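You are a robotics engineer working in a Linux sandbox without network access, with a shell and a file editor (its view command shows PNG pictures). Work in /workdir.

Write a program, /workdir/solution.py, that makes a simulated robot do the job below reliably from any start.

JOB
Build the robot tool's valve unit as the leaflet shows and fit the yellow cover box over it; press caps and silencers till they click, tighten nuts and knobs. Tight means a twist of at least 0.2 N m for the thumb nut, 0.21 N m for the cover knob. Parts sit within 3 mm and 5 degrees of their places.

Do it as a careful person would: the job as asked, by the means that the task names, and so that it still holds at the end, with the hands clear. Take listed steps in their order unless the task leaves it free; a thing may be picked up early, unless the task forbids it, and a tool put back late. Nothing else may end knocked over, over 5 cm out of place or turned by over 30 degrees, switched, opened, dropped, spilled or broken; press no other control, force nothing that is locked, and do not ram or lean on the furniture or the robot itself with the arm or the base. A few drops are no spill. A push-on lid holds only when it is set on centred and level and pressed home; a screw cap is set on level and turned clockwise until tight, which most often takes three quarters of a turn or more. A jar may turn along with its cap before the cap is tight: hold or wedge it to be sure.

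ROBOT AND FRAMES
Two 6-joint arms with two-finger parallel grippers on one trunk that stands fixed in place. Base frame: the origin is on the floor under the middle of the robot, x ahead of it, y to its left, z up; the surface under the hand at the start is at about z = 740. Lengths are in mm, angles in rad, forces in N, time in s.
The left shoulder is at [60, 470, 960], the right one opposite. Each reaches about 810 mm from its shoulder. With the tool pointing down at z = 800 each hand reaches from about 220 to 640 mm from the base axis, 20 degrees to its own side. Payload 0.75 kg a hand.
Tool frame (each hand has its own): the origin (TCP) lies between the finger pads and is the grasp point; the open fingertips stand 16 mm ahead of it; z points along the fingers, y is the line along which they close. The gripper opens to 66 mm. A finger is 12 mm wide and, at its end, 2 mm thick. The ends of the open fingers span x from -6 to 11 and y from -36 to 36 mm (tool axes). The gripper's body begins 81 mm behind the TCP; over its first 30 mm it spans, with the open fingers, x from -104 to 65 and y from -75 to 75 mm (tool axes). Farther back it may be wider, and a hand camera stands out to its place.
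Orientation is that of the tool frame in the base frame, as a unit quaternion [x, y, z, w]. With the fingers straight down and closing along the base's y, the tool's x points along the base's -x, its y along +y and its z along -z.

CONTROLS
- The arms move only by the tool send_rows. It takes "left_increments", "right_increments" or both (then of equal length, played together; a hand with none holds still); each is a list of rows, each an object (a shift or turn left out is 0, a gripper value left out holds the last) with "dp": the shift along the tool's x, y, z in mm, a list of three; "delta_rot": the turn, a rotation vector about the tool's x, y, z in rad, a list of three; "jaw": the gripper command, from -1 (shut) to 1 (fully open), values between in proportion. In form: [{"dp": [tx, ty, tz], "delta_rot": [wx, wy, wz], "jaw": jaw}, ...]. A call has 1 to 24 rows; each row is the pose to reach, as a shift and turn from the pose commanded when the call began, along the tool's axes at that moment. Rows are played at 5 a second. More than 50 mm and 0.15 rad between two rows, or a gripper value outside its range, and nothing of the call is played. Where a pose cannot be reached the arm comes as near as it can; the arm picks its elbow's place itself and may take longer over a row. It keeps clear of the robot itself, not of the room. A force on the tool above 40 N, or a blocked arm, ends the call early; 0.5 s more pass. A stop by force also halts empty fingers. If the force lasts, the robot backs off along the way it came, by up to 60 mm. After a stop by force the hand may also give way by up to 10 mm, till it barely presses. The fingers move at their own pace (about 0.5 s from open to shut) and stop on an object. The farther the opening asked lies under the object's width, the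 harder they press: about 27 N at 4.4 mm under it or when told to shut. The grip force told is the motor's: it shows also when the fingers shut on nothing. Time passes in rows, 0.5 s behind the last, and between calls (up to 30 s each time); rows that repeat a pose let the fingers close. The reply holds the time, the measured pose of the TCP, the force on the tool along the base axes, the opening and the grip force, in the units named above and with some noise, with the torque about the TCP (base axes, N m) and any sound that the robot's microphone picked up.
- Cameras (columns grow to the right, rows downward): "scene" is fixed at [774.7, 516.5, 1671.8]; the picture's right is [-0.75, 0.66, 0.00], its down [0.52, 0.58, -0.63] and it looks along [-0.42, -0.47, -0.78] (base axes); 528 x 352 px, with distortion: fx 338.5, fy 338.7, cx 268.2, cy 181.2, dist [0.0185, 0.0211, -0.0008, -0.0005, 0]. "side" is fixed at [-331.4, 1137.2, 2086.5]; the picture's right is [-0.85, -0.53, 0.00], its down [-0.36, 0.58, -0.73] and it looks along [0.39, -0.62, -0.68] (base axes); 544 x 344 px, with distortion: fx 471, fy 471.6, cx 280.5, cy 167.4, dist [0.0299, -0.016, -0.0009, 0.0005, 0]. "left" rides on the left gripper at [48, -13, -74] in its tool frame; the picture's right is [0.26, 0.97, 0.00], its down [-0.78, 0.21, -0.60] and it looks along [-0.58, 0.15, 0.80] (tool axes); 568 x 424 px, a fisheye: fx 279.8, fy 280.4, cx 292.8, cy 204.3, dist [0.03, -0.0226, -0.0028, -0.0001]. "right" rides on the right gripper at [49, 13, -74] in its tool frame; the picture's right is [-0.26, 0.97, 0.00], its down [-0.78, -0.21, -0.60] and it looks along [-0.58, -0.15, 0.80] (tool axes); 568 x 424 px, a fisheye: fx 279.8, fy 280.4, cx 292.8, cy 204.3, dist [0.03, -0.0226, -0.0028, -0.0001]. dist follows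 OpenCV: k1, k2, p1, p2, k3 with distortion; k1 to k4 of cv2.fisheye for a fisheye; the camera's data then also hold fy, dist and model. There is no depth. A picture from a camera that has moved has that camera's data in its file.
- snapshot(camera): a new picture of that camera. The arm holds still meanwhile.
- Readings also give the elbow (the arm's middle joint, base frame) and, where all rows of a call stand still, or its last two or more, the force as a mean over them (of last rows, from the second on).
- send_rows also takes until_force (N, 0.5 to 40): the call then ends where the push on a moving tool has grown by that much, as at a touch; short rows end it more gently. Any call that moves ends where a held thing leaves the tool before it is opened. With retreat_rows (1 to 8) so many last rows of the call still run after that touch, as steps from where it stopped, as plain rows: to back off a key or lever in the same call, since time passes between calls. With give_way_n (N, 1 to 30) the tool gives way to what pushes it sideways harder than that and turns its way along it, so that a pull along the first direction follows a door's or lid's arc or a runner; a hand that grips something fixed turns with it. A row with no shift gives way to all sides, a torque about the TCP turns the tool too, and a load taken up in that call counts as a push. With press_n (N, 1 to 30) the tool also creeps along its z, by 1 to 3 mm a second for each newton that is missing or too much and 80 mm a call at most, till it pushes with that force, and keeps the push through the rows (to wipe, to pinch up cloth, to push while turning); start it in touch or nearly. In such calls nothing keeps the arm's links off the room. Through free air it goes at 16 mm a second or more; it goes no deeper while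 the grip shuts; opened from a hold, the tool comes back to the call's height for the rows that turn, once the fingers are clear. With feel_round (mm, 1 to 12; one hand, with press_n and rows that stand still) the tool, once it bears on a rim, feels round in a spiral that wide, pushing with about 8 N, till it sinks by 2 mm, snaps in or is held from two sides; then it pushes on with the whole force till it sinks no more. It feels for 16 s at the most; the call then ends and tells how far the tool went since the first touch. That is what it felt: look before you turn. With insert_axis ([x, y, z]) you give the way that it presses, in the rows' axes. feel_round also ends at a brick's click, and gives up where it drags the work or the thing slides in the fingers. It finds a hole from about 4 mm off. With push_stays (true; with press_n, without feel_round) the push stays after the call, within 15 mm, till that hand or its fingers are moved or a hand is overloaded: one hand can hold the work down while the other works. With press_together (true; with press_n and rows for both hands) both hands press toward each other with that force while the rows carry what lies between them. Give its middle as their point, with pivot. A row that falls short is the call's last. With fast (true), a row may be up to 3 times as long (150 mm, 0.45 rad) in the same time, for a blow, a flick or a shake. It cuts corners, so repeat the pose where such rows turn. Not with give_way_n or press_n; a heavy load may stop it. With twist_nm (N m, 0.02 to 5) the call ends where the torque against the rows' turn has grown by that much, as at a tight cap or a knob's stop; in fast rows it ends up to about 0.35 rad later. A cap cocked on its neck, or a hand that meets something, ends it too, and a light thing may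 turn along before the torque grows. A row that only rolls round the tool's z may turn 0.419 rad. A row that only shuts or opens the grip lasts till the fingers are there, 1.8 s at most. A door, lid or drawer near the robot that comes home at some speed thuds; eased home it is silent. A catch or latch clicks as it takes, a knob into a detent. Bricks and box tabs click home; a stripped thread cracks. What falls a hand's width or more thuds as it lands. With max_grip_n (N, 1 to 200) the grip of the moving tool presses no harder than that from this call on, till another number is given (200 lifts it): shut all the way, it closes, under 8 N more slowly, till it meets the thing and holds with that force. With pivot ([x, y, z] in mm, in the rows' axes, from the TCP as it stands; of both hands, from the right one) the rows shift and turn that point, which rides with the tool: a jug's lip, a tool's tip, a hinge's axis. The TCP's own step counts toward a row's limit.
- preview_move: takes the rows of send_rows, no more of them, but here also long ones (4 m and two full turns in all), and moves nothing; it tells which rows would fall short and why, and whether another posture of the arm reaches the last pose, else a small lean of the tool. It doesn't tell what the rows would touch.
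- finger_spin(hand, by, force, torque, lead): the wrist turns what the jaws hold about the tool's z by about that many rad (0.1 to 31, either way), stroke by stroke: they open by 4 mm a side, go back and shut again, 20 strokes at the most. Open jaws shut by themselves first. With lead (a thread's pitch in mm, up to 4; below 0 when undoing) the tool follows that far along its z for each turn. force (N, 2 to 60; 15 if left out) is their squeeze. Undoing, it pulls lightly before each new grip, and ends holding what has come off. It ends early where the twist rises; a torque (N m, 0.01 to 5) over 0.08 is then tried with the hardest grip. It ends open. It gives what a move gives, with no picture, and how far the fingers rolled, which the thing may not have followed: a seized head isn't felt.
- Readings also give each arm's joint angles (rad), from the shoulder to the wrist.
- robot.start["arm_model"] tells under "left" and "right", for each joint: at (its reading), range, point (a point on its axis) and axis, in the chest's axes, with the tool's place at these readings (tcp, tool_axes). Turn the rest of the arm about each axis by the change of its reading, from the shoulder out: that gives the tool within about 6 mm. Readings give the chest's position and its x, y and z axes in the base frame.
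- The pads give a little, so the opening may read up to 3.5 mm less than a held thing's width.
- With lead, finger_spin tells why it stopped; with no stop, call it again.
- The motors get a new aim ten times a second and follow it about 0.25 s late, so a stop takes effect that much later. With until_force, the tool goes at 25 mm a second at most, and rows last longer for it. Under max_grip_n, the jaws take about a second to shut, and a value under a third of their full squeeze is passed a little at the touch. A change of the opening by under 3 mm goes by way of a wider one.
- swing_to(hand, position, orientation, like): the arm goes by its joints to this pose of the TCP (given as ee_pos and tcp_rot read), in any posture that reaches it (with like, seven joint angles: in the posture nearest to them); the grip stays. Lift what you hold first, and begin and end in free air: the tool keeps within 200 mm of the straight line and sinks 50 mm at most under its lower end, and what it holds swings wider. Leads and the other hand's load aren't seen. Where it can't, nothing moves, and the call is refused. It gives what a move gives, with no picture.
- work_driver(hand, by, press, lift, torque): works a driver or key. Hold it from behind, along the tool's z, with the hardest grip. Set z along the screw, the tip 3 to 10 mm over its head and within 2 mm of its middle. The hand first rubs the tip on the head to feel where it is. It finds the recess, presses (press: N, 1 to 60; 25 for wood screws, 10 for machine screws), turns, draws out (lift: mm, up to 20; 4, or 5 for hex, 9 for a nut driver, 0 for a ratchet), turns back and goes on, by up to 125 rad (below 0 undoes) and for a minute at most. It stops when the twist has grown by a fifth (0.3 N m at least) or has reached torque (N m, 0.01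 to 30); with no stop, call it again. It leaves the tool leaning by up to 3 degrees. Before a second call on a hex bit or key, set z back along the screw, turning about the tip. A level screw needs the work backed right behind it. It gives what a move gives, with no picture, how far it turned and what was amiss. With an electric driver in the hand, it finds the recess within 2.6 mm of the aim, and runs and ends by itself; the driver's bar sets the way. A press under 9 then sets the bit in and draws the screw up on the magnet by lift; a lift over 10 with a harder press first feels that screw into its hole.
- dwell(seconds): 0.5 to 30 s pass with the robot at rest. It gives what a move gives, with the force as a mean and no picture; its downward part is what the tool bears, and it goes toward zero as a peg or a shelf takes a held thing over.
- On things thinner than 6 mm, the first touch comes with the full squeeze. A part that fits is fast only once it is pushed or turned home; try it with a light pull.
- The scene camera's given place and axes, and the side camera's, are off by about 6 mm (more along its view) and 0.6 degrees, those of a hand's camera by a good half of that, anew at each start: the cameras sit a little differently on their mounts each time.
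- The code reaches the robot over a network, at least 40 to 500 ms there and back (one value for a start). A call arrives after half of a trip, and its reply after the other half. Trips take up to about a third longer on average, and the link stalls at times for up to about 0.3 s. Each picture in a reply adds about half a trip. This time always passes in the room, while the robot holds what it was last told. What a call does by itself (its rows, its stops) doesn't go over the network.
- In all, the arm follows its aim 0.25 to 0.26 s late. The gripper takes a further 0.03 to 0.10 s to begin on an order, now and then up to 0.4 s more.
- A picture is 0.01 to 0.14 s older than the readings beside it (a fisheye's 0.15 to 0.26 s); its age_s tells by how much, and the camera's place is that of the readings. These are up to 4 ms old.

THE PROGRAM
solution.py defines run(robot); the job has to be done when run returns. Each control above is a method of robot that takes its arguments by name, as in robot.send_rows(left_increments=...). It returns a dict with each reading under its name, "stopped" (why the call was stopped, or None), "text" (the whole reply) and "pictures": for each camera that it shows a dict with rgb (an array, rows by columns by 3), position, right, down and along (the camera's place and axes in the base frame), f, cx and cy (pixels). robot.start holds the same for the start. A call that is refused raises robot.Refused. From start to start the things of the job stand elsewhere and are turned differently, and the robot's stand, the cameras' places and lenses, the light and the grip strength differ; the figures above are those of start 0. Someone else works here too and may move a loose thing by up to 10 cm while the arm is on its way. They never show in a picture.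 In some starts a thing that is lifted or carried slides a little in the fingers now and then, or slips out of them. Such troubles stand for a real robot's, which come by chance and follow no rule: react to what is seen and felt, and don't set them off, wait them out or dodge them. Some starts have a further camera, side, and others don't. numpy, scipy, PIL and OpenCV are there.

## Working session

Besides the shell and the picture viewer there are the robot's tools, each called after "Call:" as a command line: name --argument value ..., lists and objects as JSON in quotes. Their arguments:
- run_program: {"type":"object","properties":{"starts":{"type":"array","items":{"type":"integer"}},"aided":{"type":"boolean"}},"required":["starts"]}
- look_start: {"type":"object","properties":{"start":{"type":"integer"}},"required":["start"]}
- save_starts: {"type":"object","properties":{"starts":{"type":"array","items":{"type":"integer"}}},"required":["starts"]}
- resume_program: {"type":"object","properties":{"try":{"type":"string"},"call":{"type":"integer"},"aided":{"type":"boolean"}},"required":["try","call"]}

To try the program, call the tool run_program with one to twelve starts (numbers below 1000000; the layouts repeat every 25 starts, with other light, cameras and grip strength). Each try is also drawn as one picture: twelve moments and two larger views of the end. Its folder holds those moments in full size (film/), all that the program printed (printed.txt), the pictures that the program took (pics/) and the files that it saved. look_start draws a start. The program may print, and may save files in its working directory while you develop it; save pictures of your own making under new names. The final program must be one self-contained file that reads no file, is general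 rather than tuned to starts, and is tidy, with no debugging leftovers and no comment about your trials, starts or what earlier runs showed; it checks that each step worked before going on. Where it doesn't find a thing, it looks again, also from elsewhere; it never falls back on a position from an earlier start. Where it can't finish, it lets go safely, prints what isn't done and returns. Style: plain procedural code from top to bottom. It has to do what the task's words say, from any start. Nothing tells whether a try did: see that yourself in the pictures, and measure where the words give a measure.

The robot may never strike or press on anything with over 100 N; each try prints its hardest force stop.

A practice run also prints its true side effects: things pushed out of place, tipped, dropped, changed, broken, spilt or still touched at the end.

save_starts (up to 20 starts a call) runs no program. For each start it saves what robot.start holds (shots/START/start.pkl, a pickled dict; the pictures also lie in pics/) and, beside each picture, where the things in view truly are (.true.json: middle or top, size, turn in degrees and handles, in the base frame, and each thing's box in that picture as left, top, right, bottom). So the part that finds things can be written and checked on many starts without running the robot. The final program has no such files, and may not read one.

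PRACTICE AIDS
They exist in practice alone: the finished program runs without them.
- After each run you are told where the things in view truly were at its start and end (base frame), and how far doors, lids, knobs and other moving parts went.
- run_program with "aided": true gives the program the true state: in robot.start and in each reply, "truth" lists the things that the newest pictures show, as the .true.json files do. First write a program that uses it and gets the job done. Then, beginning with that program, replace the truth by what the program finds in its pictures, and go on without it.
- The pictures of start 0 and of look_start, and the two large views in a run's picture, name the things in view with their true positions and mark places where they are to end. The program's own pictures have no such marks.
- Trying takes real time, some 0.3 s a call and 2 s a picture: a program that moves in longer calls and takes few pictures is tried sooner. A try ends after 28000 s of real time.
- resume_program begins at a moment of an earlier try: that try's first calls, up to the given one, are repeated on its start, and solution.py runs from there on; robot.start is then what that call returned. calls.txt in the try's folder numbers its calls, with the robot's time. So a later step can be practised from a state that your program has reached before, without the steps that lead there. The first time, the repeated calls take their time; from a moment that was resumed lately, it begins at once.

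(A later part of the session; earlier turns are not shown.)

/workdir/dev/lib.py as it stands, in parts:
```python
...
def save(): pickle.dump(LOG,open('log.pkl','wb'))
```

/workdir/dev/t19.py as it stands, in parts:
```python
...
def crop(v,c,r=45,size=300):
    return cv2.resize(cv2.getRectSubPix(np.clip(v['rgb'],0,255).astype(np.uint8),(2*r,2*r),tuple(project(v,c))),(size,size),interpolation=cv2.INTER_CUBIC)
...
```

Call:
run_program --starts '[805,806,807,808,809,810,811,812,813,814,815,820]'

```text
start 805: the program ran to its end; ended at 1533 s after 781 calls; force stops 0; side effects: none; picture: runs/047_start805/film.png
truly, at the start (base frame, mm): air valve middle [330.0, 505.0, 774.0], turned -131.0 degrees; solenoid coil middle [405.0, 397.0, 752.0], turned 154.0 degrees; air valve middle [685.0, 436.0, 774.0], turned -157.0 degrees; solenoid coil middle [345.0, 238.0, 752.0], turned -77.0 degrees; air valve middle [625.0, 371.0, 774.0], turned 17.0 degrees; solenoid coil middle [331.0, 387.0, 752.0], turned -92.0 degrees; blanking block middle [588.0, 167.0, 758.0], turned -44.0 degrees; clamp bar middle [277.0, 318.0, 756.0], turned -85.0 degrees; yellow cover middle [520.0, -325.0, 815.0], turned -147.0 degrees; coil cap middle [402.0, 323.0, 746.0], turned -30.0 degrees; coil cap middle [243.0, 455.0, 746.0], turned -171.0 degrees; coil cap middle [572.0, -71.0, 746.0], turned -12.0 degrees; thumb nut middle [274.0, 85.0, 747.0], turned -67.0 degrees; exhaust silencer middle [341.0, 313.0, 759.0], turned -56.0 degrees; cover knob middle [599.0, -19.0, 749.0], turned 12.0 degrees; thumb nut middle [365.0, -144.0, 747.0], turned -47.0 degrees
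truly, at the end (base frame, mm): air valve middle [432.0, 66.0, 814.0], turned -90.0 degrees; solenoid coil middle [445.0, 98.0, 828.0], turned 124.0 degrees; air valve middle [432.0, 2.0, 814.0], turned -89.0 degrees; solenoid coil middle [445.0, 2.0, 828.0], turned -80.0 degrees; air valve middle [432.0, 98.0, 814.0], turned -90.0 degrees; solenoid coil middle [444.0, 66.0, 828.0], turned -136.0 degrees; blanking block middle [432.0, 34.0, 798.0], turned -90.0 degrees; clamp bar middle [417.0, 50.0, 820.0], turned -90.0 degrees; yellow cover middle [443.0, 50.0, 827.0], turned -90.0 degrees; coil cap middle [445.0, 98.0, 846.0], turned -45.0 degrees; coil cap middle [445.0, 66.0, 846.0], turned 58.0 degrees; coil cap middle [445.0, 2.0, 846.0], turned -12.0 degrees; thumb nut middle [416.0, 126.0, 831.0], turned 62.0 degrees; exhaust silencer middle [483.0, 82.0, 797.0], turned -86.0 degrees; cover knob middle [475.0, 145.0, 869.0], turned -22.0 degrees; thumb nut middle [416.0, -26.0, 831.0], turned -23.0 degrees
The valve unit is built and covered.

start 806: the program ran to its end; ended at 1677 s after 822 calls; force stops 0; side effects: none; picture: runs/047_start806/film.png
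truly, at the start (base frame, mm): air valve middle [628.0, 277.0, 774.0], turned -44.0 degrees; solenoid coil middle [431.0, 493.0, 752.0], turned -3.0 degrees; air valve middle [339.0, 526.0, 774.0], turned 122.0 degrees; solenoid coil middle [397.0, 293.0, 752.0], turned -112.0 degrees; air valve middle [380.0, 380.0, 774.0], turned 40.0 degrees; solenoid coil middle [271.0, 37.0, 752.0], turned -118.0 degrees; blanking block middle [685.0, 486.0, 758.0], turned 21.0 degrees; clamp bar middle [257.0, 338.0, 756.0], turned -78.0 degrees; yellow cover middle [467.0, -334.0, 815.0], turned -35.0 degrees; coil cap middle [317.0, 363.0, 746.0], turned -83.0 degrees; coil cap middle [443.0, -67.0, 746.0], turned -34.0 degrees; coil cap middle [228.0, 137.0, 746.0], turned 29.0 degrees; thumb nut middle [343.0, -86.0, 747.0], turned 75.0 degrees; exhaust silencer middle [609.0, 357.0, 759.0], turned -46.0 degrees; cover knob middle [264.0, -31.0, 749.0], turned 16.0 degrees; thumb nut middle [584.0, 164.0, 747.0], turned -175.0 degrees
truly, at the end (base frame, mm): air valve middle [432.0, 52.0, 814.0], turned -90.0 degrees; solenoid coil middle [445.0, 116.0, 828.0], turned -63.0 degrees; air valve middle [432.0, 116.0, 814.0], turned -90.0 degrees; solenoid coil middle [445.0, 148.0, 828.0], turned -127.0 degrees; air valve middle [432.0, 148.0, 814.0], turned -90.0 degrees; solenoid coil middle [445.0, 53.0, 828.0], turned 136.0 degrees; blanking block middle [432.0, 84.0, 798.0], turned -90.0 degrees; clamp bar middle [417.0, 100.0, 820.0], turned 90.0 degrees; yellow cover middle [444.0, 101.0, 827.0], turned -90.0 degrees; coil cap middle [445.0, 148.0, 846.0], turned -98.0 degrees; coil cap middle [445.0, 116.0, 846.0], turned 150.0 degrees; thumb nut middle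 [416.0, 24.0, 831.0], turned 115.0 degrees; exhaust silencer middle [483.0, 132.0, 797.0], turned -76.0 degrees; cover knob middle [475.0, 195.0, 869.0], turned 156.0 degrees; thumb nut middle [416.0, 176.0, 831.0], turned 38.0 degrees; exhaust silencer middle [483.0, 68.0, 797.0], turned -16.0 degrees
The valve unit is built and covered.

start 807: the program ran to its end; ended at 1695 s after 822 calls; force stops 0; side effects: none; picture: runs/047_start807/film.png
truly, at the start (base frame, mm): air valve middle [407.0, 348.0, 774.0], turned 102.0 degrees; solenoid coil middle [581.0, 140.0, 752.0], turned -65.0 degrees; air valve middle [350.0, 231.0, 774.0], turned -118.0 degrees; solenoid coil middle [582.0, 69.0, 752.0], turned -68.0 degrees; air valve middle [532.0, -111.0, 774.0], turned -158.0 degrees; solenoid coil middle [617.0, 197.0, 752.0], turned -161.0 degrees; blanking block middle [526.0, -230.0, 758.0], turned -105.0 degrees; clamp bar middle [249.0, 142.0, 756.0], turned -57.0 degrees; yellow cover middle [498.0, -533.0, 815.0], turned -95.0 degrees; coil cap middle [588.0, 255.0, 746.0], turned -80.0 degrees; coil cap middle [345.0, 394.0, 746.0], turned -108.0 degrees; coil cap middle [240.0, -235.0, 746.0], turned 167.0 degrees; thumb nut middle [367.0, -383.0, 747.0], turned 162.0 degrees; exhaust silencer middle [528.0, -15.0, 759.0], turned -16.0 degrees; cover knob middle [360.0, -330.0, 749.0], turned 11.0 degrees; thumb nut middle [429.0, -342.0, 747.0], turned -56.0 degrees
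truly, at the end (base frame, mm): air valve middle [382.0, -198.0, 814.0], turned -90.0 degrees; solenoid coil middle [395.0, -102.0, 828.0], turned -67.0 degrees; air valve middle [382.0, -134.0, 814.0], turned -90.0 degrees; solenoid coil middle [395.0, -198.0, 828.0], turned -143.0 degrees; air valve middle [382.0, -102.0, 814.0], turned -89.0 degrees; solenoid coil middle [395.0, -133.0, 828.0], turned 153.0 degrees; blanking block middle [382.0, -166.0, 798.0], turned -89.0 degrees; clamp bar middle [366.0, -150.0, 820.0], turned -90.0 degrees; yellow cover middle [395.0, -151.0, 827.0], turned -90.0 degrees; coil cap middle [395.0, -134.0, 846.0], turned -95.0 degrees; coil cap middle [395.0, -198.0, 846.0], turned -167.0 degrees; coil cap middle [395.0, -102.0, 846.0], turned -178.0 degrees; thumb nut middle [366.0, -74.0, 831.0], turned 158.0 degrees; exhaust silencer middle [433.0, -182.0, 797.0], turned -46.0 degrees; cover knob middle [425.0, -55.0, 869.0], turned 126.0 degrees; thumb nut middle [366.0, -226.0, 831.0], turned 33.0 degrees
The valve unit is built and covered.

start 808: the program ran to its end; ended at 1912 s after 840 calls; force stops 0; side effects: none; picture: runs/047_start808/film.png
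truly, at the start (base frame, mm): air valve middle [419.0, 134.0, 774.0], turned 121.0 degrees; solenoid coil middle [288.0, 248.0, 752.0], turned -69.0 degrees; air valve middle [617.0, -63.0, 774.0], turned 84.0 degrees; solenoid coil middle [610.0, 94.0, 752.0], turned -95.0 degrees; air valve middle [734.0, 311.0, 774.0], turned 15.0 degrees; solenoid coil middle [302.0, 309.0, 752.0], turned -35.0 degrees; blanking block middle [362.0, 253.0, 758.0], turned 117.0 degrees; clamp bar middle [292.0, 122.0, 756.0], turned -108.0 degrees; yellow cover middle [525.0, -433.0, 815.0], turned -165.0 degrees; coil cap middle [636.0, 166.0, 746.0], turned 123.0 degrees; coil cap middle [447.0, 363.0, 746.0], turned 118.0 degrees; coil cap middle [358.0, 135.0, 746.0], turned 54.0 degrees; thumb nut middle [270.0, -166.0, 747.0], turned 56.0 degrees; exhaust silencer middle [431.0, 207.0, 759.0], turned 141.0 degrees; cover knob middle [611.0, 4.0, 749.0], turned -126.0 degrees; thumb nut middle [556.0, -224.0, 747.0], turned 176.0 degrees
truly, at the end (base frame, mm): air valve middle [432.0, -2.0, 814.0], turned -90.0 degrees; solenoid coil middle [445.0, -2.0, 828.0], turned -38.0 degrees; air valve middle [432.0, -99.0, 814.0], turned -90.0 degrees; solenoid coil middle [445.0, -99.0, 828.0], turned -127.0 degrees; air valve middle [432.0, -34.0, 814.0], turned -89.0 degrees; solenoid coil middle [446.0, -34.0, 828.0], turned -35.0 degrees; blanking block middle [432.0, -66.0, 798.0], turned -90.0 degrees; clamp bar middle [417.0, -50.0, 820.0], turned -90.0 degrees; yellow cover middle [445.0, -52.0, 827.0], turned -90.0 degrees; coil cap middle [445.0, -99.0, 846.0], turned 94.0 degrees; coil cap middle [445.0, -2.0, 846.0], turned 88.0 degrees; coil cap middle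 [445.0, -34.0, 846.0], turned 39.0 degrees; thumb nut middle [416.0, 26.0, 831.0], turned 76.0 degrees; exhaust silencer middle [483.0, -18.0, 797.0], turned 125.0 degrees; cover knob middle [475.0, 45.0, 869.0], turned -85.0 degrees; thumb nut middle [416.0, -126.0, 831.0], turned 134.0 degrees
The valve unit is built and covered.

start 809: the program ran to its end; ended at 1991 s after 864 calls; force stops 0; side effects: none; picture: runs/047_start809/film.png
truly, at the start (base frame, mm): air valve middle [253.0, 340.0, 774.0], turned 114.0 degrees; solenoid coil middle [416.0, 134.0, 752.0], turned 13.0 degrees; air valve middle [441.0, 197.0, 774.0], turned 15.0 degrees; solenoid coil middle [436.0, 414.0, 752.0], turned -164.0 degrees; air valve middle [429.0, 100.0, 751.0], turned -62.0 degrees; solenoid coil middle [603.0, 36.0, 752.0], turned 86.0 degrees; blanking block middle [378.0, 212.0, 758.0], turned 47.0 degrees; clamp bar middle [285.0, 90.0, 756.0], turned -103.0 degrees; yellow cover middle [420.0, -468.0, 815.0], turned 34.0 degrees; coil cap middle [331.0, 350.0, 746.0], turned -135.0 degrees; coil cap middle [625.0, 103.0, 746.0], turned 112.0 degrees; coil cap middle [585.0, -32.0, 746.0], turned -14.0 degrees; thumb nut middle [297.0, -102.0, 747.0], turned -30.0 degrees; exhaust silencer middle [618.0, 261.0, 759.0], turned 159.0 degrees; cover knob middle [630.0, -88.0, 749.0], turned 64.0 degrees; thumb nut middle [330.0, -307.0, 747.0], turned 127.0 degrees
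truly, at the end (base frame, mm): air valve middle [432.0, -148.0, 814.0], turned -90.0 degrees; solenoid coil middle [445.0, -52.0, 828.0], turned -19.0 degrees; air valve middle [432.0, -84.0, 814.0], turned -90.0 degrees; air valve middle [432.0, -52.0, 814.0], turned -90.0 degrees; solenoid coil middle [445.0, -148.0, 828.0], turned 70.0 degrees; blanking block middle [432.0, -116.0, 798.0], turned 91.0 degrees; clamp bar middle [416.0, -99.0, 820.0], turned -90.0 degrees; yellow cover middle [445.0, -100.0, 827.0], turned -90.0 degrees; coil cap middle [445.0, -52.0, 846.0], turned -121.0 degrees; coil cap middle [445.0, -84.0, 846.0], turned 82.0 degrees; coil cap middle [445.0, -148.0, 846.0], turned -45.0 degrees; thumb nut middle [416.0, -176.0, 831.0], turned -3.0 degrees; exhaust silencer middle [483.0, -132.0, 797.0], turned 23.0 degrees; cover knob middle [475.0, -195.0, 869.0], turned -122.0 degrees; thumb nut middle [416.0, -24.0, 831.0], turned -149.0 degrees; exhaust silencer middle [483.0, -68.0, 797.0], turned -9.0 degrees
The valve unit is built and covered.

start 810: the program ran to its end; ended at 1637 s after 771 calls; force stops 0; side effects: none; picture: runs/047_start810/film.png
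truly, at the start (base frame, mm): air valve middle [600.0, 73.0, 774.0], turned -128.0 degrees; solenoid coil middle [379.0, 305.0, 752.0], turned -82.0 degrees; air valve middle [494.0, 538.0, 774.0], turned -76.0 degrees; solenoid coil middle [677.0, 230.0, 752.0], turned -117.0 degrees; air valve middle [343.0, 440.0, 774.0], turned 178.0 degrees; solenoid coil middle [615.0, 187.0, 752.0], turned 47.0 degrees; blanking block middle [396.0, 204.0, 758.0], turned 28.0 degrees; clamp bar middle [259.0, 249.0, 756.0], turned -99.0 degrees; yellow cover middle [419.0, -333.0, 815.0], turned 3.0 degrees; coil cap middle [334.0, 333.0, 746.0], turned 34.0 degrees; coil cap middle [309.0, 150.0, 746.0], turned 76.0 degrees; coil cap middle [230.0, 86.0, 746.0], turned -37.0 degrees; thumb nut middle [580.0, -204.0, 747.0], turned -170.0 degrees; exhaust silencer middle [565.0, 101.0, 749.0], turned 108.0 degrees; cover knob middle [315.0, -176.0, 749.0], turned -130.0 degrees; thumb nut middle [282.0, -51.0, 747.0], turned -63.0 degrees
truly, at the end (base frame, mm): air valve middle [432.0, -48.0, 814.0], turned -89.0 degrees; solenoid coil middle [446.0, 48.0, 828.0], turned -97.0 degrees; air valve middle [432.0, 16.0, 814.0], turned -89.0 degrees; solenoid coil middle [446.0, -48.0, 828.0], turned -155.0 degrees; air valve middle [432.0, 48.0, 814.0], turned -90.0 degrees; solenoid coil middle [445.0, 17.0, 828.0], turned -5.0 degrees; blanking block middle [432.0, -16.0, 798.0], turned 90.0 degrees; clamp bar middle [416.0, 0.0, 820.0], turned 90.0 degrees; yellow cover middle [445.0, -2.0, 827.0], turned -90.0 degrees; coil cap middle [445.0, 16.0, 846.0], turned 5.0 degrees; coil cap middle [445.0, 48.0, 846.0], turned 75.0 degrees; coil cap middle [445.0, -48.0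, 846.0], turned -142.0 degrees; thumb nut middle [416.0, -76.0, 831.0], turned 15.0 degrees; exhaust silencer middle [483.0, -32.0, 797.0], turned 135.0 degrees; cover knob middle [475.0, -95.0, 869.0], turned -61.0 degrees; thumb nut middle [416.0, 76.0, 831.0], turned 62.0 degrees
The valve unit is built and covered.

start 811: the program ran to its end; ended at 1896 s after 812 calls; force stops 0; side effects: none; picture: runs/047_start811/film.png
truly, at the start (base frame, mm): air valve middle [354.0, -22.0, 774.0], turned -68.0 degrees; solenoid coil middle [438.0, 1.0, 752.0], turned -142.0 degrees; air valve middle [465.0, 203.0, 774.0], turned -164.0 degrees; solenoid coil middle [442.0, 107.0, 752.0], turned 99.0 degrees; air valve middle [677.0, 198.0, 774.0], turned 34.0 degrees; solenoid coil middle [352.0, 212.0, 752.0], turned 178.0 degrees; blanking block middle [606.0, 59.0, 758.0], turned -180.0 degrees; clamp bar middle [251.0, 72.0, 756.0], turned -102.0 degrees; yellow cover middle [565.0, -523.0, 815.0], turned -173.0 degrees; coil cap middle [334.0, 106.0, 746.0], turned -44.0 degrees; coil cap middle [327.0, 160.0, 746.0], turned 36.0 degrees; coil cap middle [639.0, -83.0, 746.0], turned 145.0 degrees; thumb nut middle [598.0, -142.0, 747.0], turned -146.0 degrees; exhaust silencer middle [400.0, 247.0, 759.0], turned -110.0 degrees; cover knob middle [273.0, -161.0, 749.0], turned 64.0 degrees; thumb nut middle [567.0, -284.0, 747.0], turned -89.0 degrees
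truly, at the end (base frame, mm): air valve middle [432.0, -152.0, 814.0], turned -90.0 degrees; solenoid coil middle [445.0, -152.0, 828.0], turned -111.0 degrees; air valve middle [432.0, -184.0, 814.0], turned -91.0 degrees; solenoid coil middle [445.0, -184.0, 828.0], turned 99.0 degrees; air valve middle [432.0, -249.0, 814.0], turned -90.0 degrees; solenoid coil middle [445.0, -248.0, 828.0], turned 122.0 degrees; blanking block middle [432.0, -216.0, 798.0], turned 90.0 degrees; clamp bar middle [416.0, -199.0, 820.0], turned -90.0 degrees; yellow cover middle [444.0, -201.0, 827.0], turned -90.0 degrees; exhaust silencer middle [483.0, -232.0, 797.0], turned -169.0 degrees; cover knob middle [475.0, -105.0, 869.0], turned 150.0 degrees; exhaust silencer middle [483.0, -168.0, 797.0], turned -28.0 degrees; cover knob middle [475.0, -295.0, 869.0], turned 25.0 degrees
The valve unit is built and covered.

start 812: the program ran to its end; ended at 2026 s after 983 calls; force stops 1, the hardest at 40 N; side effects: none; picture: runs/047_start812/film.png
truly, at the start (base frame, mm): air valve middle [352.0, 563.0, 774.0], turned 82.0 degrees; solenoid coil middle [717.0, 498.0, 752.0], turned -147.0 degrees; air valve middle [622.0, 425.0, 774.0], turned -166.0 degrees; solenoid coil middle [370.0, 458.0, 752.0], turned 142.0 degrees; air valve middle [605.0, 234.0, 774.0], turned 77.0 degrees; solenoid coil middle [298.0, 304.0, 752.0], turned 89.0 degrees; blanking block middle [625.0, 29.0, 758.0], turned 151.0 degrees; clamp bar middle [237.0, 371.0, 756.0], turned -89.0 degrees; yellow cover middle [412.0, -227.0, 815.0], turned 104.0 degrees; coil cap middle [414.0, 300.0, 746.0], turned -45.0 degrees; coil cap middle [274.0, 80.0, 746.0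], turned 141.0 degrees; coil cap middle [428.0, 498.0, 746.0], turned -58.0 degrees; thumb nut middle [279.0, -12.0, 747.0], turned 112.0 degrees; exhaust silencer middle [438.0, 351.0, 749.0], turned -81.0 degrees; cover knob middle [549.0, -202.0, 749.0], turned 26.0 degrees; thumb nut middle [273.0, 129.0, 747.0], turned -113.0 degrees
truly, at the end (base frame, mm): air valve middle [432.0, 148.0, 814.0], turned -90.0 degrees; solenoid coil middle [446.0, 52.0, 828.0], turned -133.0 degrees; air valve middle [432.0, 116.0, 814.0], turned -90.0 degrees; solenoid coil middle [445.0, 148.0, 828.0], turned 96.0 degrees; air valve middle [432.0, 52.0, 814.0], turned -90.0 degrees; solenoid coil middle [446.0, 116.0, 828.0], turned 54.0 degrees; blanking block middle [432.0, 84.0, 798.0], turned 90.0 degrees; clamp bar middle [416.0, 99.0, 820.0], turned -90.0 degrees; yellow cover middle [445.0, 101.0, 827.0], turned -90.0 degrees; coil cap middle [445.0, 148.0, 846.0], turned -59.0 degrees; coil cap middle [445.0, 52.0, 846.0], turned -144.0 degrees; coil cap middle [445.0, 116.0, 846.0], turned -103.0 degrees; thumb nut middle [416.0, 176.0, 831.0], turned -128.0 degrees; exhaust silencer middle [483.0, 68.0, 797.0], turned 42.0 degrees; cover knob middle [475.0, 5.0, 869.0], turned 39.0 degrees; thumb nut middle [416.0, 24.0, 831.0], turned -161.0 degrees
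The valve unit is built and covered.

start 813: the program ran to its end; ended at 1995 s after 1122 calls; force stops 0; side effects: none; picture: runs/047_start813/film.png
truly, at the start (base frame, mm): air valve middle [692.0, 478.0, 774.0], turned 8.0 degrees; solenoid coil middle [450.0, 456.0, 752.0], turned 101.0 degrees; air valve middle [643.0, 140.0, 774.0], turned 104.0 degrees; solenoid coil middle [452.0, 381.0, 752.0], turned 28.0 degrees; air valve middle [289.0, 236.0, 774.0], turned 11.0 degrees; solenoid coil middle [316.0, 153.0, 752.0], turned -173.0 degrees; blanking block middle [658.0, 284.0, 758.0], turned 146.0 degrees; clamp bar middle [341.0, 383.0, 756.0], turned -90.0 degrees; yellow cover middle [494.0, -295.0, 815.0], turned -176.0 degrees; coil cap middle [389.0, 443.0, 746.0], turned -73.0 degrees; coil cap middle [302.0, 295.0, 746.0], turned -100.0 degrees; coil cap middle [648.0, 412.0, 746.0], turned 72.0 degrees; thumb nut middle [371.0, -77.0, 747.0], turned -154.0 degrees; exhaust silencer middle [663.0, 221.0, 759.0], turned -137.0 degrees; cover knob middle [619.0, -77.0, 749.0], turned 142.0 degrees; thumb nut middle [486.0, -164.0, 747.0], turned -70.0 degrees
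truly, at the end (base frame, mm): air valve middle [482.0, 116.0, 814.0], turned -90.0 degrees; solenoid coil middle [495.0, 148.0, 828.0], turned 56.0 degrees; air valve middle [482.0, 52.0, 814.0], turned -90.0 degrees; solenoid coil middle [494.0, 116.0, 828.0], turned -32.0 degrees; air valve middle [482.0, 148.0, 814.0], turned -90.0 degrees; solenoid coil middle [496.0, 52.0, 828.0], turned -128.0 degrees; blanking block middle [482.0, 84.0, 798.0], turned 90.0 degrees; clamp bar middle [466.0, 101.0, 820.0], turned 90.0 degrees; yellow cover middle [495.0, 100.0, 827.0], turned -90.0 degrees; coil cap middle [495.0, 148.0, 846.0], turned -102.0 degrees; coil cap middle [495.0, 52.0, 846.0], turned -114.0 degrees; coil cap middle [495.0, 116.0, 846.0], turned 12.0 degrees; thumb nut middle [466.0, 176.0, 831.0], turned 139.0 degrees; exhaust silencer middle [533.0, 68.0, 797.0], turned -152.0 degrees; cover knob middle [525.0, 5.0, 869.0], turned 164.0 degrees; thumb nut middle [466.0, 24.0, 831.0], turned -11.0 degrees
The valve unit is built and covered.

start 814: the program ran to its end; ended at 1528 s after 763 calls; force stops 0; side effects: none; picture: runs/047_start814/film.png
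truly, at the start (base frame, mm): air valve middle [491.0, 484.0, 774.0], turned 141.0 degrees; solenoid coil middle [376.0, 335.0, 752.0], turned -40.0 degrees; air valve middle [255.0, 417.0, 774.0], turned -158.0 degrees; solenoid coil middle [306.0, 419.0, 752.0], turned -78.0 degrees; air valve middle [638.0, 232.0, 774.0], turned -24.0 degrees; solenoid coil middle [366.0, 423.0, 752.0], turned -32.0 degrees; blanking block middle [413.0, 218.0, 758.0], turned -52.0 degrees; clamp bar middle [277.0, 264.0, 756.0], turned -80.0 degrees; yellow cover middle [464.0, -409.0, 815.0], turned -34.0 degrees; coil cap middle [353.0, 180.0, 746.0], turned 133.0 degrees; coil cap middle [445.0, 294.0, 746.0], turned -40.0 degrees; coil cap middle [568.0, 127.0, 746.0], turned 64.0 degrees; thumb nut middle [290.0, 53.0, 747.0], turned 112.0 degrees; exhaust silencer middle [555.0, 497.0, 759.0], turned -173.0 degrees; cover knob middle [577.0, -120.0, 749.0], turned 110.0 degrees; thumb nut middle [330.0, -252.0, 747.0], turned 170.0 degrees
truly, at the end (base frame, mm): air valve middle [432.0, 16.0, 814.0], turned -90.0 degrees; solenoid coil middle [446.0, 16.0, 828.0], turned -66.0 degrees; air valve middle [432.0, 48.0, 814.0], turned -91.0 degrees; solenoid coil middle [445.0, 47.0, 828.0], turned -113.0 degrees; air valve middle [432.0, -48.0, 814.0], turned -90.0 degrees; solenoid coil middle [445.0, -48.0, 828.0], turned -40.0 degrees; blanking block middle [432.0, -16.0, 798.0], turned -90.0 degrees; clamp bar middle [416.0, -1.0, 820.0], turned 90.0 degrees; yellow cover middle [444.0, 0.0, 827.0], turned -90.0 degrees; coil cap middle [445.0, 48.0, 846.0], turned 132.0 degrees; coil cap middle [445.0, 16.0, 846.0], turned -70.0 degrees; coil cap middle [445.0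, -48.0, 846.0], turned 48.0 degrees; thumb nut middle [416.0, 76.0, 831.0], turned -139.0 degrees; exhaust silencer middle [483.0, 32.0, 797.0], turned 172.0 degrees; cover knob middle [475.0, -95.0, 869.0], turned 103.0 degrees; thumb nut middle [416.0, -76.0, 831.0], turned -121.0 degrees
The valve unit is built and covered.

start 815: the program ran to its end; ended at 1859 s after 924 calls; force stops 0; side effects: none; picture: runs/047_start815/film.png
truly, at the start (base frame, mm): air valve middle [682.0, 407.0, 774.0], turned 75.0 degrees; solenoid coil middle [541.0, 459.0, 752.0], turned -65.0 degrees; air valve middle [407.0, 236.0, 774.0], turned -101.0 degrees; solenoid coil middle [235.0, -49.0, 752.0], turned -160.0 degrees; air valve middle [436.0, 148.0, 774.0], turned -20.0 degrees; solenoid coil middle [731.0, 197.0, 752.0], turned 130.0 degrees; blanking block middle [345.0, 367.0, 758.0], turned -110.0 degrees; clamp bar middle [250.0, 213.0, 756.0], turned -84.0 degrees; yellow cover middle [481.0, -463.0, 815.0], turned -110.0 degrees; coil cap middle [298.0, -81.0, 746.0], turned -59.0 degrees; coil cap middle [572.0, 75.0, 746.0], turned 155.0 degrees; coil cap middle [584.0, -77.0, 746.0], turned -8.0 degrees; thumb nut middle [620.0, -176.0, 747.0], turned 156.0 degrees; exhaust silencer middle [316.0, 80.0, 759.0], turned -132.0 degrees; cover knob middle [466.0, -238.0, 749.0], turned 95.0 degrees; thumb nut middle [381.0, -281.0, 747.0], turned 87.0 degrees
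truly, at the end (base frame, mm): air valve middle [432.0, -99.0, 814.0], turned -90.0 degrees; solenoid coil middle [445.0, -3.0, 828.0], turned -111.0 degrees; air valve middle [432.0, -2.0, 814.0], turned -90.0 degrees; solenoid coil middle [445.0, -34.0, 828.0], turned 89.0 degrees; air valve middle [432.0, -35.0, 814.0], turned -90.0 degrees; solenoid coil middle [445.0, -99.0, 828.0], turned 90.0 degrees; blanking block middle [432.0, -66.0, 798.0], turned 90.0 degrees; clamp bar middle [415.0, -50.0, 820.0], turned -90.0 degrees; yellow cover middle [447.0, -51.0, 827.0], turned -90.0 degrees; coil cap middle [445.0, -2.0, 846.0], turned -44.0 degrees; coil cap middle [445.0, -35.0, 846.0], turned 141.0 degrees; coil cap middle [445.0, -99.0, 846.0], turned 7.0 degrees; thumb nut middle [416.0, -126.0, 831.0], turned 110.0 degrees; exhaust silencer middle [483.0, -18.0, 797.0], turned -162.0 degrees; cover knob middle [475.0, 45.0, 869.0], turned -70.0 degrees; thumb nut middle [416.0, 26.0, 831.0], turned -104.0 degrees
The valve unit is built and covered.

start 820: the program ran to its end; ended at 1603 s after 803 calls; force stops 0; side effects: none; picture: runs/047_start820/film.png
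truly, at the start (base frame, mm): air valve middle [329.0, 185.0, 774.0], turned -108.0 degrees; solenoid coil middle [484.0, 511.0, 752.0], turned 179.0 degrees; air valve middle [211.0, 417.0, 774.0], turned 90.0 degrees; solenoid coil middle [232.0, 13.0, 752.0], turned 128.0 degrees; air valve middle [386.0, 470.0, 774.0], turned 16.0 degrees; solenoid coil middle [547.0, 106.0, 752.0], turned -102.0 degrees; blanking block middle [567.0, 226.0, 758.0], turned 78.0 degrees; clamp bar middle [240.0, 260.0, 756.0], turned -90.0 degrees; yellow cover middle [482.0, -362.0, 815.0], turned 2.0 degrees; coil cap middle [310.0, 314.0, 746.0], turned -133.0 degrees; coil cap middle [344.0, 262.0, 746.0], turned 10.0 degrees; coil cap middle [315.0, 381.0, 746.0], turned -69.0 degrees; thumb nut middle [240.0, -197.0, 747.0], turned -92.0 degrees; exhaust silencer middle [197.0, 353.0, 759.0], turned 27.0 degrees; cover knob middle [538.0, -15.0, 749.0], turned 5.0 degrees; thumb nut middle [536.0, -133.0, 747.0], turned -23.0 degrees
truly, at the end (base frame, mm): air valve middle [382.0, 16.0, 814.0], turned -90.0 degrees; solenoid coil middle [395.0, 48.0, 828.0], turned 134.0 degrees; air valve middle [382.0, -48.0, 814.0], turned -90.0 degrees; solenoid coil middle [395.0, 16.0, 828.0], turned -143.0 degrees; air valve middle [382.0, 48.0, 814.0], turned -90.0 degrees; solenoid coil middle [395.0, -48.0, 828.0], turned -130.0 degrees; blanking block middle [382.0, -16.0, 798.0], turned 90.0 degrees; clamp bar middle [366.0, 0.0, 820.0], turned 90.0 degrees; yellow cover middle [394.0, -1.0, 827.0], turned -90.0 degrees; coil cap middle [395.0, 48.0, 846.0], turned -150.0 degrees; coil cap middle [395.0, 16.0, 846.0], turned -20.0 degrees; coil cap middle [395.0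, -48.0, 846.0], turned -159.0 degrees; thumb nut middle [366.0, 76.0, 831.0], turned 73.0 degrees; exhaust silencer middle [433.0, -32.0, 797.0], turned -168.0 degrees; cover knob middle [425.0, 95.0, 869.0], turned 76.0 degrees; thumb nut middle [366.0, -76.0, 831.0], turned -99.0 degrees
The valve unit is built and covered.
```

```bash
cd /workdir; cmp solution.py tmp/final_v14.py && echo same; wc -l solution.py; ls -d runs/047*; ls runs/047_start811; ls runs/047_start811/film
```

```text
same
2198 solution.py
runs/047_start805
runs/047_start806
runs/047_start807
runs/047_start808
runs/047_start809
runs/047_start810
runs/047_start811
runs/047_start812
runs/047_start813
runs/047_start814
runs/047_start815
runs/047_start820
calls.txt
film
film.png
pics
printed.txt
solution.py
00_0s.png
01_55s.png
02_122s.png
03_171s.png
04_274s.png
05_428s.png
06_653s.png
07_864s.png
08_1067s.png
09_1246s.png
10_1548s.png
11_1896s.png
```

View /workdir/runs/047_start811/film.png

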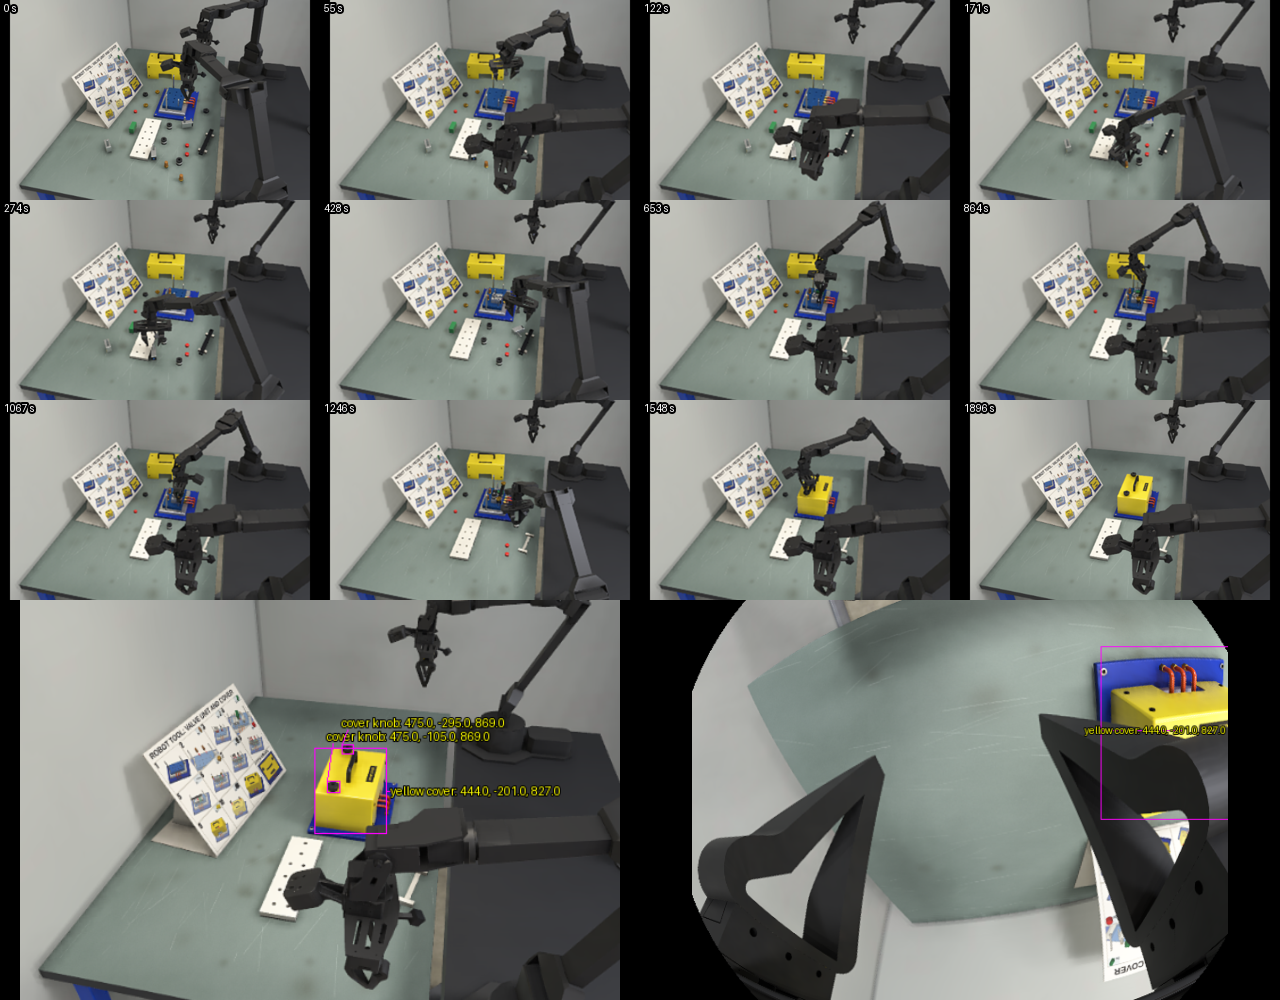

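```bash
cd /workdir; for d in runs/047_start*; do echo "== $d"; cat $d/printed.txt | tail -5; cmp $d/solution.py solution.py; wc -l $d/calls.txt; tail -1 $d/calls.txt | cut -c1-200; done
```

```text
== runs/047_start805
The valve unit is built and covered.
781 runs/047_start805/calls.txt
781 1533.2 s send_rows
== runs/047_start806
The valve unit is built and covered.
822 runs/047_start806/calls.txt
822 1677.0 s send_rows
== runs/047_start807
The valve unit is built and covered.
822 runs/047_start807/calls.txt
822 1695.0 s send_rows
== runs/047_start808
The valve unit is built and covered.
840 runs/047_start808/calls.txt
840 1912.0 s send_rows
== runs/047_start809
The valve unit is built and covered.
864 runs/047_start809/calls.txt
864 1991.1 s send_rows
== runs/047_start810
The valve unit is built and covered.
771 runs/047_start810/calls.txt
771 1636.5 s send_rows
== runs/047_start811
The valve unit is built and covered.
812 runs/047_start811/calls.txt
812 1895.8 s send_rows
== runs/047_start812
The valve unit is built and covered.
983 runs/047_start812/calls.txt
983 2025.5 s send_rows
== runs/047_start813
The valve unit is built and covered.
1122 runs/047_start813/calls.txt
1122 1994.6 s send_rows
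== runs/047_start814
The valve unit is built and covered.
763 runs/047_start814/calls.txt
763 1528.1 s send_rows
== runs/047_start815
The valve unit is built and covered.
924 runs/047_start815/calls.txt
924 1859.4 s send_rows
== runs/047_start820
The valve unit is built and covered.
803 runs/047_start820/calls.txt
803 1602.5 s send_rows
```

```bash
cd /workdir; python - <<'E'
import glob
from PIL import Image, ImageDraw
ds=sorted(glob.glob('runs/047_start*'))
ims=[]
for d in ds:
    f=sorted(glob.glob(d+'/film/*.png'))[-1]
    im=Image.open(f).convert('RGB'); print(d,im.size)
    ImageDraw.Draw(im).text((5,5),d[-3:],fill=(255,0,0)); ims.append(im)
w,h=ims[0].size
M=Image.new('RGB',(w*3,h*4))
for i,im in enumerate(ims): M.paste(im.resize((w,h)),((i%3)*w,(i//3)*h))
M.save('tmp/end047.png')
ims=[]
for d in ds:
    im=Image.open(d+'/film.png').convert('RGB').crop((0,600,640,1000))
    ImageDraw.Draw(im).text((25,5),d[-3:],fill=(255,0,0)); ims.append(im)
M=Image.new('RGB',(640*3,400*4))
for i,im in enumerate(ims): M.paste(im,((i%3)*640,(i//3)*400))
M.save('tmp/end047b.png')
E
ls runs/047_start811/pics | tail -20; ls runs/047_start811/pics | wc -l
```

```text
runs/047_start805 (640, 400)
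runs/047_start806 (640, 400)
runs/047_start807 (640, 400)
runs/047_start808 (640, 400)
runs/047_start809 (640, 400)
runs/047_start810 (640, 400)
runs/047_start811 (640, 400)
runs/047_start812 (640, 400)
runs/047_start813 (640, 400)
runs/047_start814 (640, 400)
runs/047_start815 (640, 400)
runs/047_start820 (640, 400)
680_right.json
680_right.png
687_right.json
687_right.png
690_left.json
690_left.png
693_left.json
693_left.png
696_left.json
696_left.png
699_left.json
699_left.png
703_right.json
703_right.png
713_right.json
713_right.png
787_right.json
787_right.png
800_right.json
800_right.png
188
```

View /workdir/tmp/end047b.png

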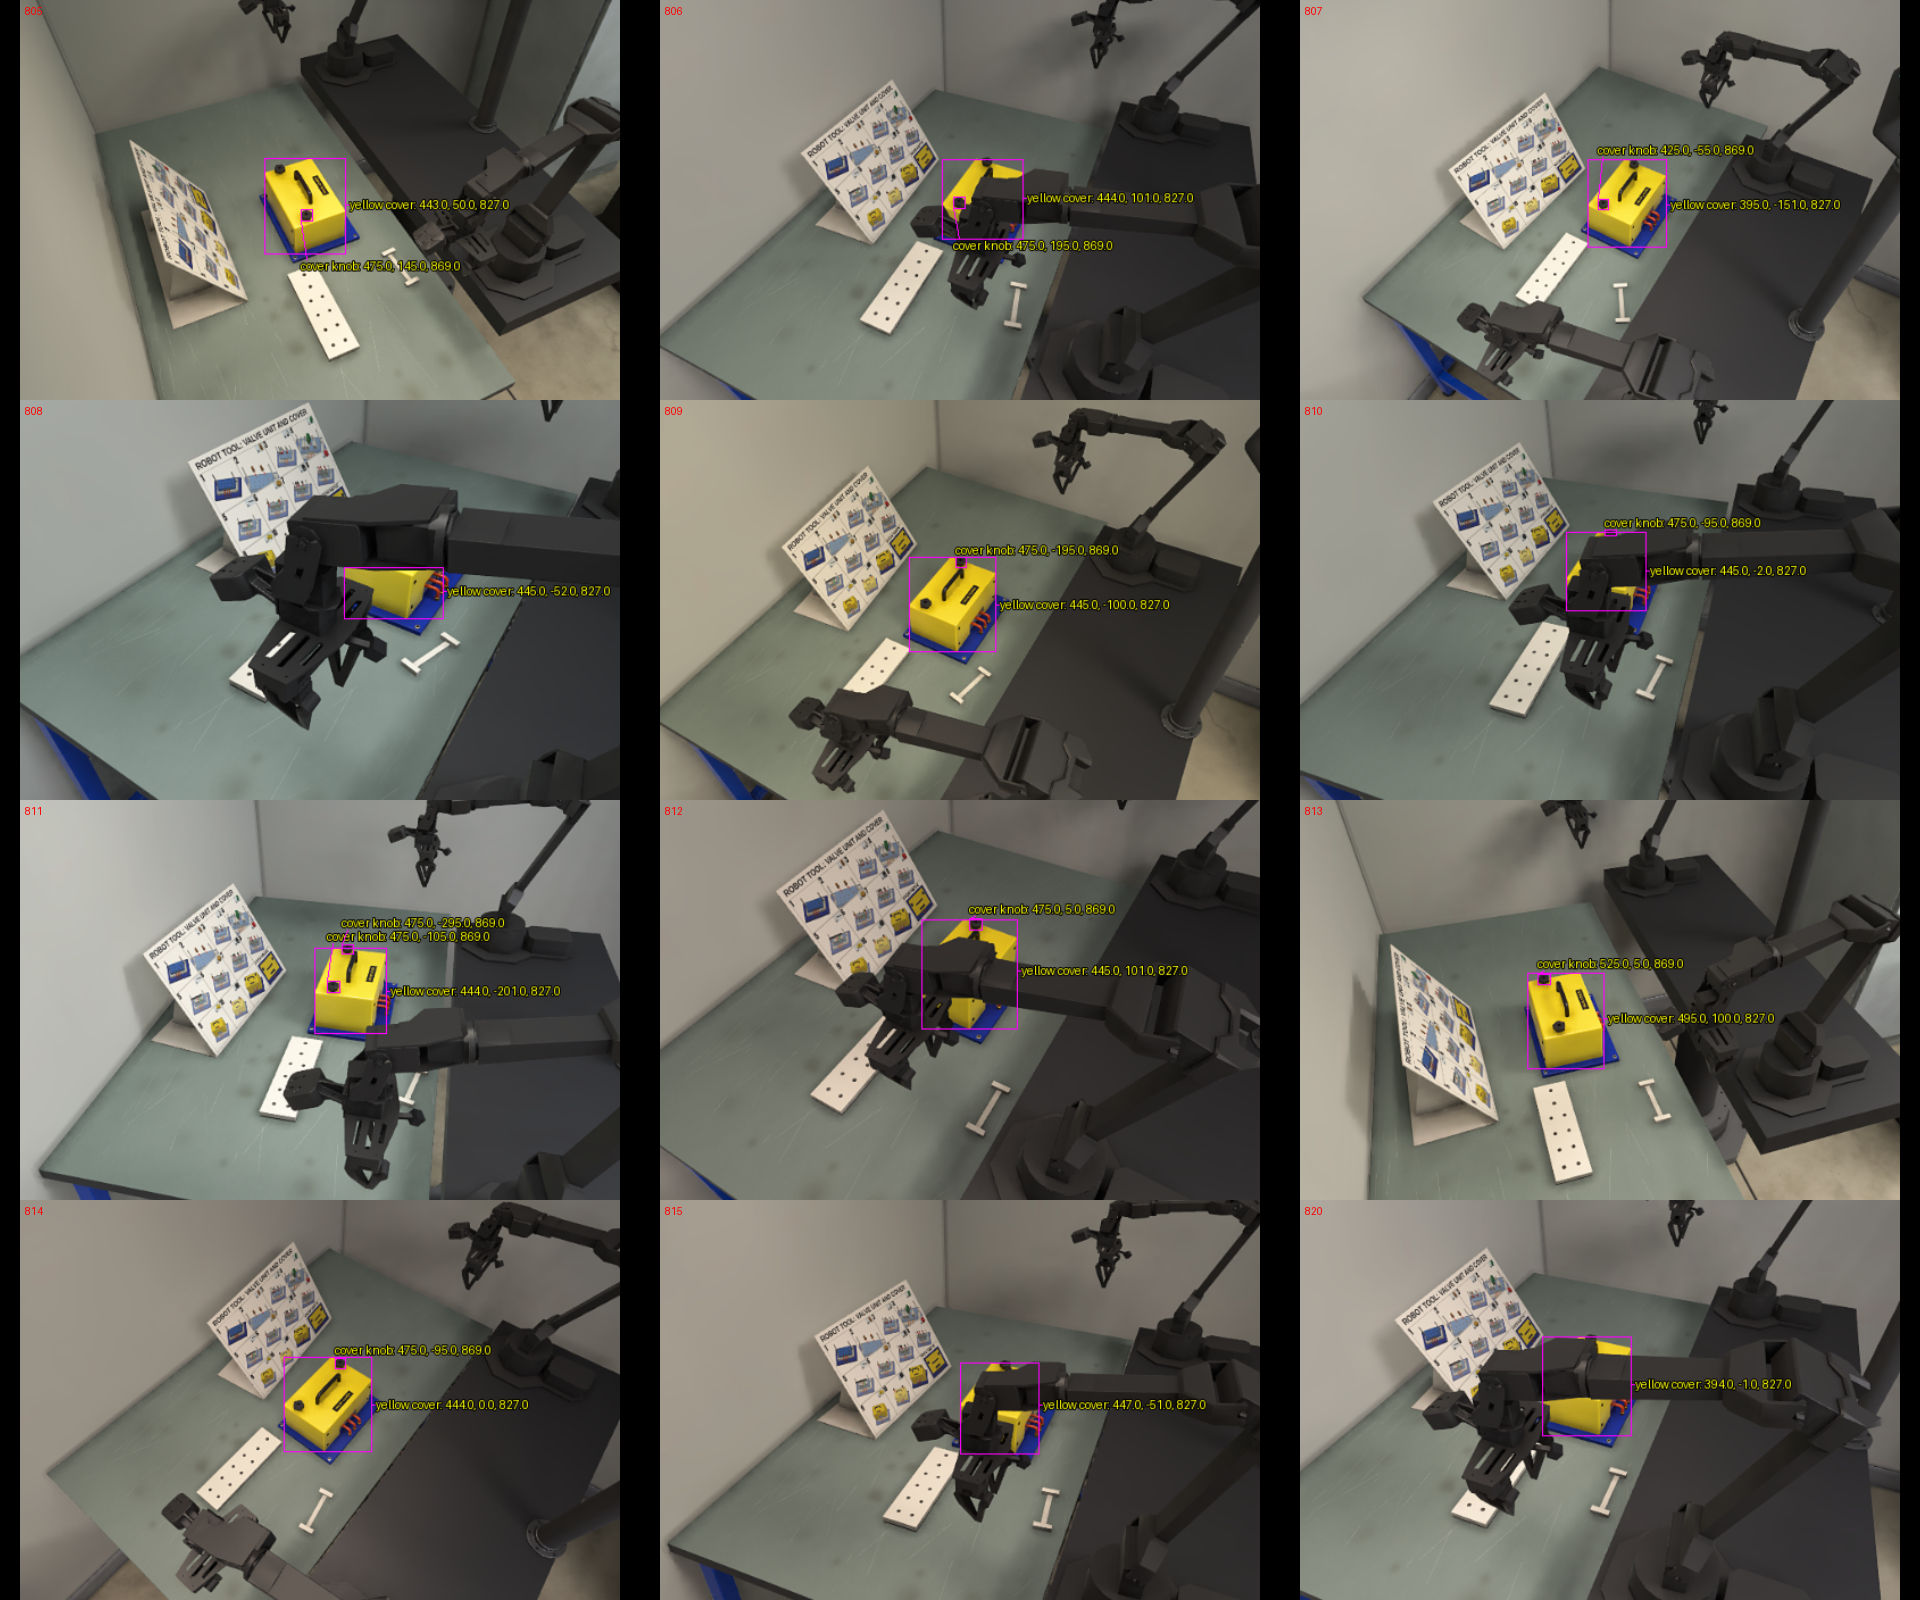

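```bash
cd /workdir; python - <<'E'
import glob, os, numpy as np, cv2
from PIL import Image, ImageDraw
ds=sorted(glob.glob('runs/047_start*'))
def pics(d):
    fs=[f for f in glob.glob(d+'/pics/*.png') if 'left' in f or 'right' in f]
    return sorted(fs,key=lambda f:int(os.path.basename(f).split('_')[0]))
ims=[]
for d in ds:
    f=pics(d)[-1]
    im=Image.open(f).convert('RGB')
    ImageDraw.Draw(im).text((5,5),d[-3:]+' '+os.path.basename(f),fill=(255,0,0)); ims.append(im)
w,h=568,424
M=Image.new('RGB',(w*3,h*4))
for i,im in enumerate(ims): M.paste(im.resize((w,h)),((i%3)*w,(i//3)*h))
M.save('tmp/last047.png')
ims=[]
for d in ds:
    best=None
    for f in pics(d)[::-1]:
        a=np.array(Image.open(f).convert('RGB')); hsv=cv2.cvtColor(a,cv2.COLOR_RGB2HSV)
        H,W=a.shape[:2]
        c=hsv[H//6:H*3//4,W//4:W*3//4]
        yellow=((c[...,0]>18)&(c[...,0]<35)&(c[...,1]>140)).mean()
        blue=((c[...,0]>98)&(c[...,0]<125)&(c[...,1]>120)).mean()
        if yellow<0.02 and blue>0.12: best=f;break
    im=Image.open(best).convert('RGB')
    ImageDraw.Draw(im).text((5,5),d[-3:]+' '+os.path.basename(best),fill=(255,0,0)); ims.append(im)
M=Image.new('RGB',(w*3,h*4))
for i,im in enumerate(ims): M.paste(im.resize((w,h)),((i%3)*w,(i//3)*h))
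M.save('tmp/precover047.png')
E
```

```text
(no output)
```

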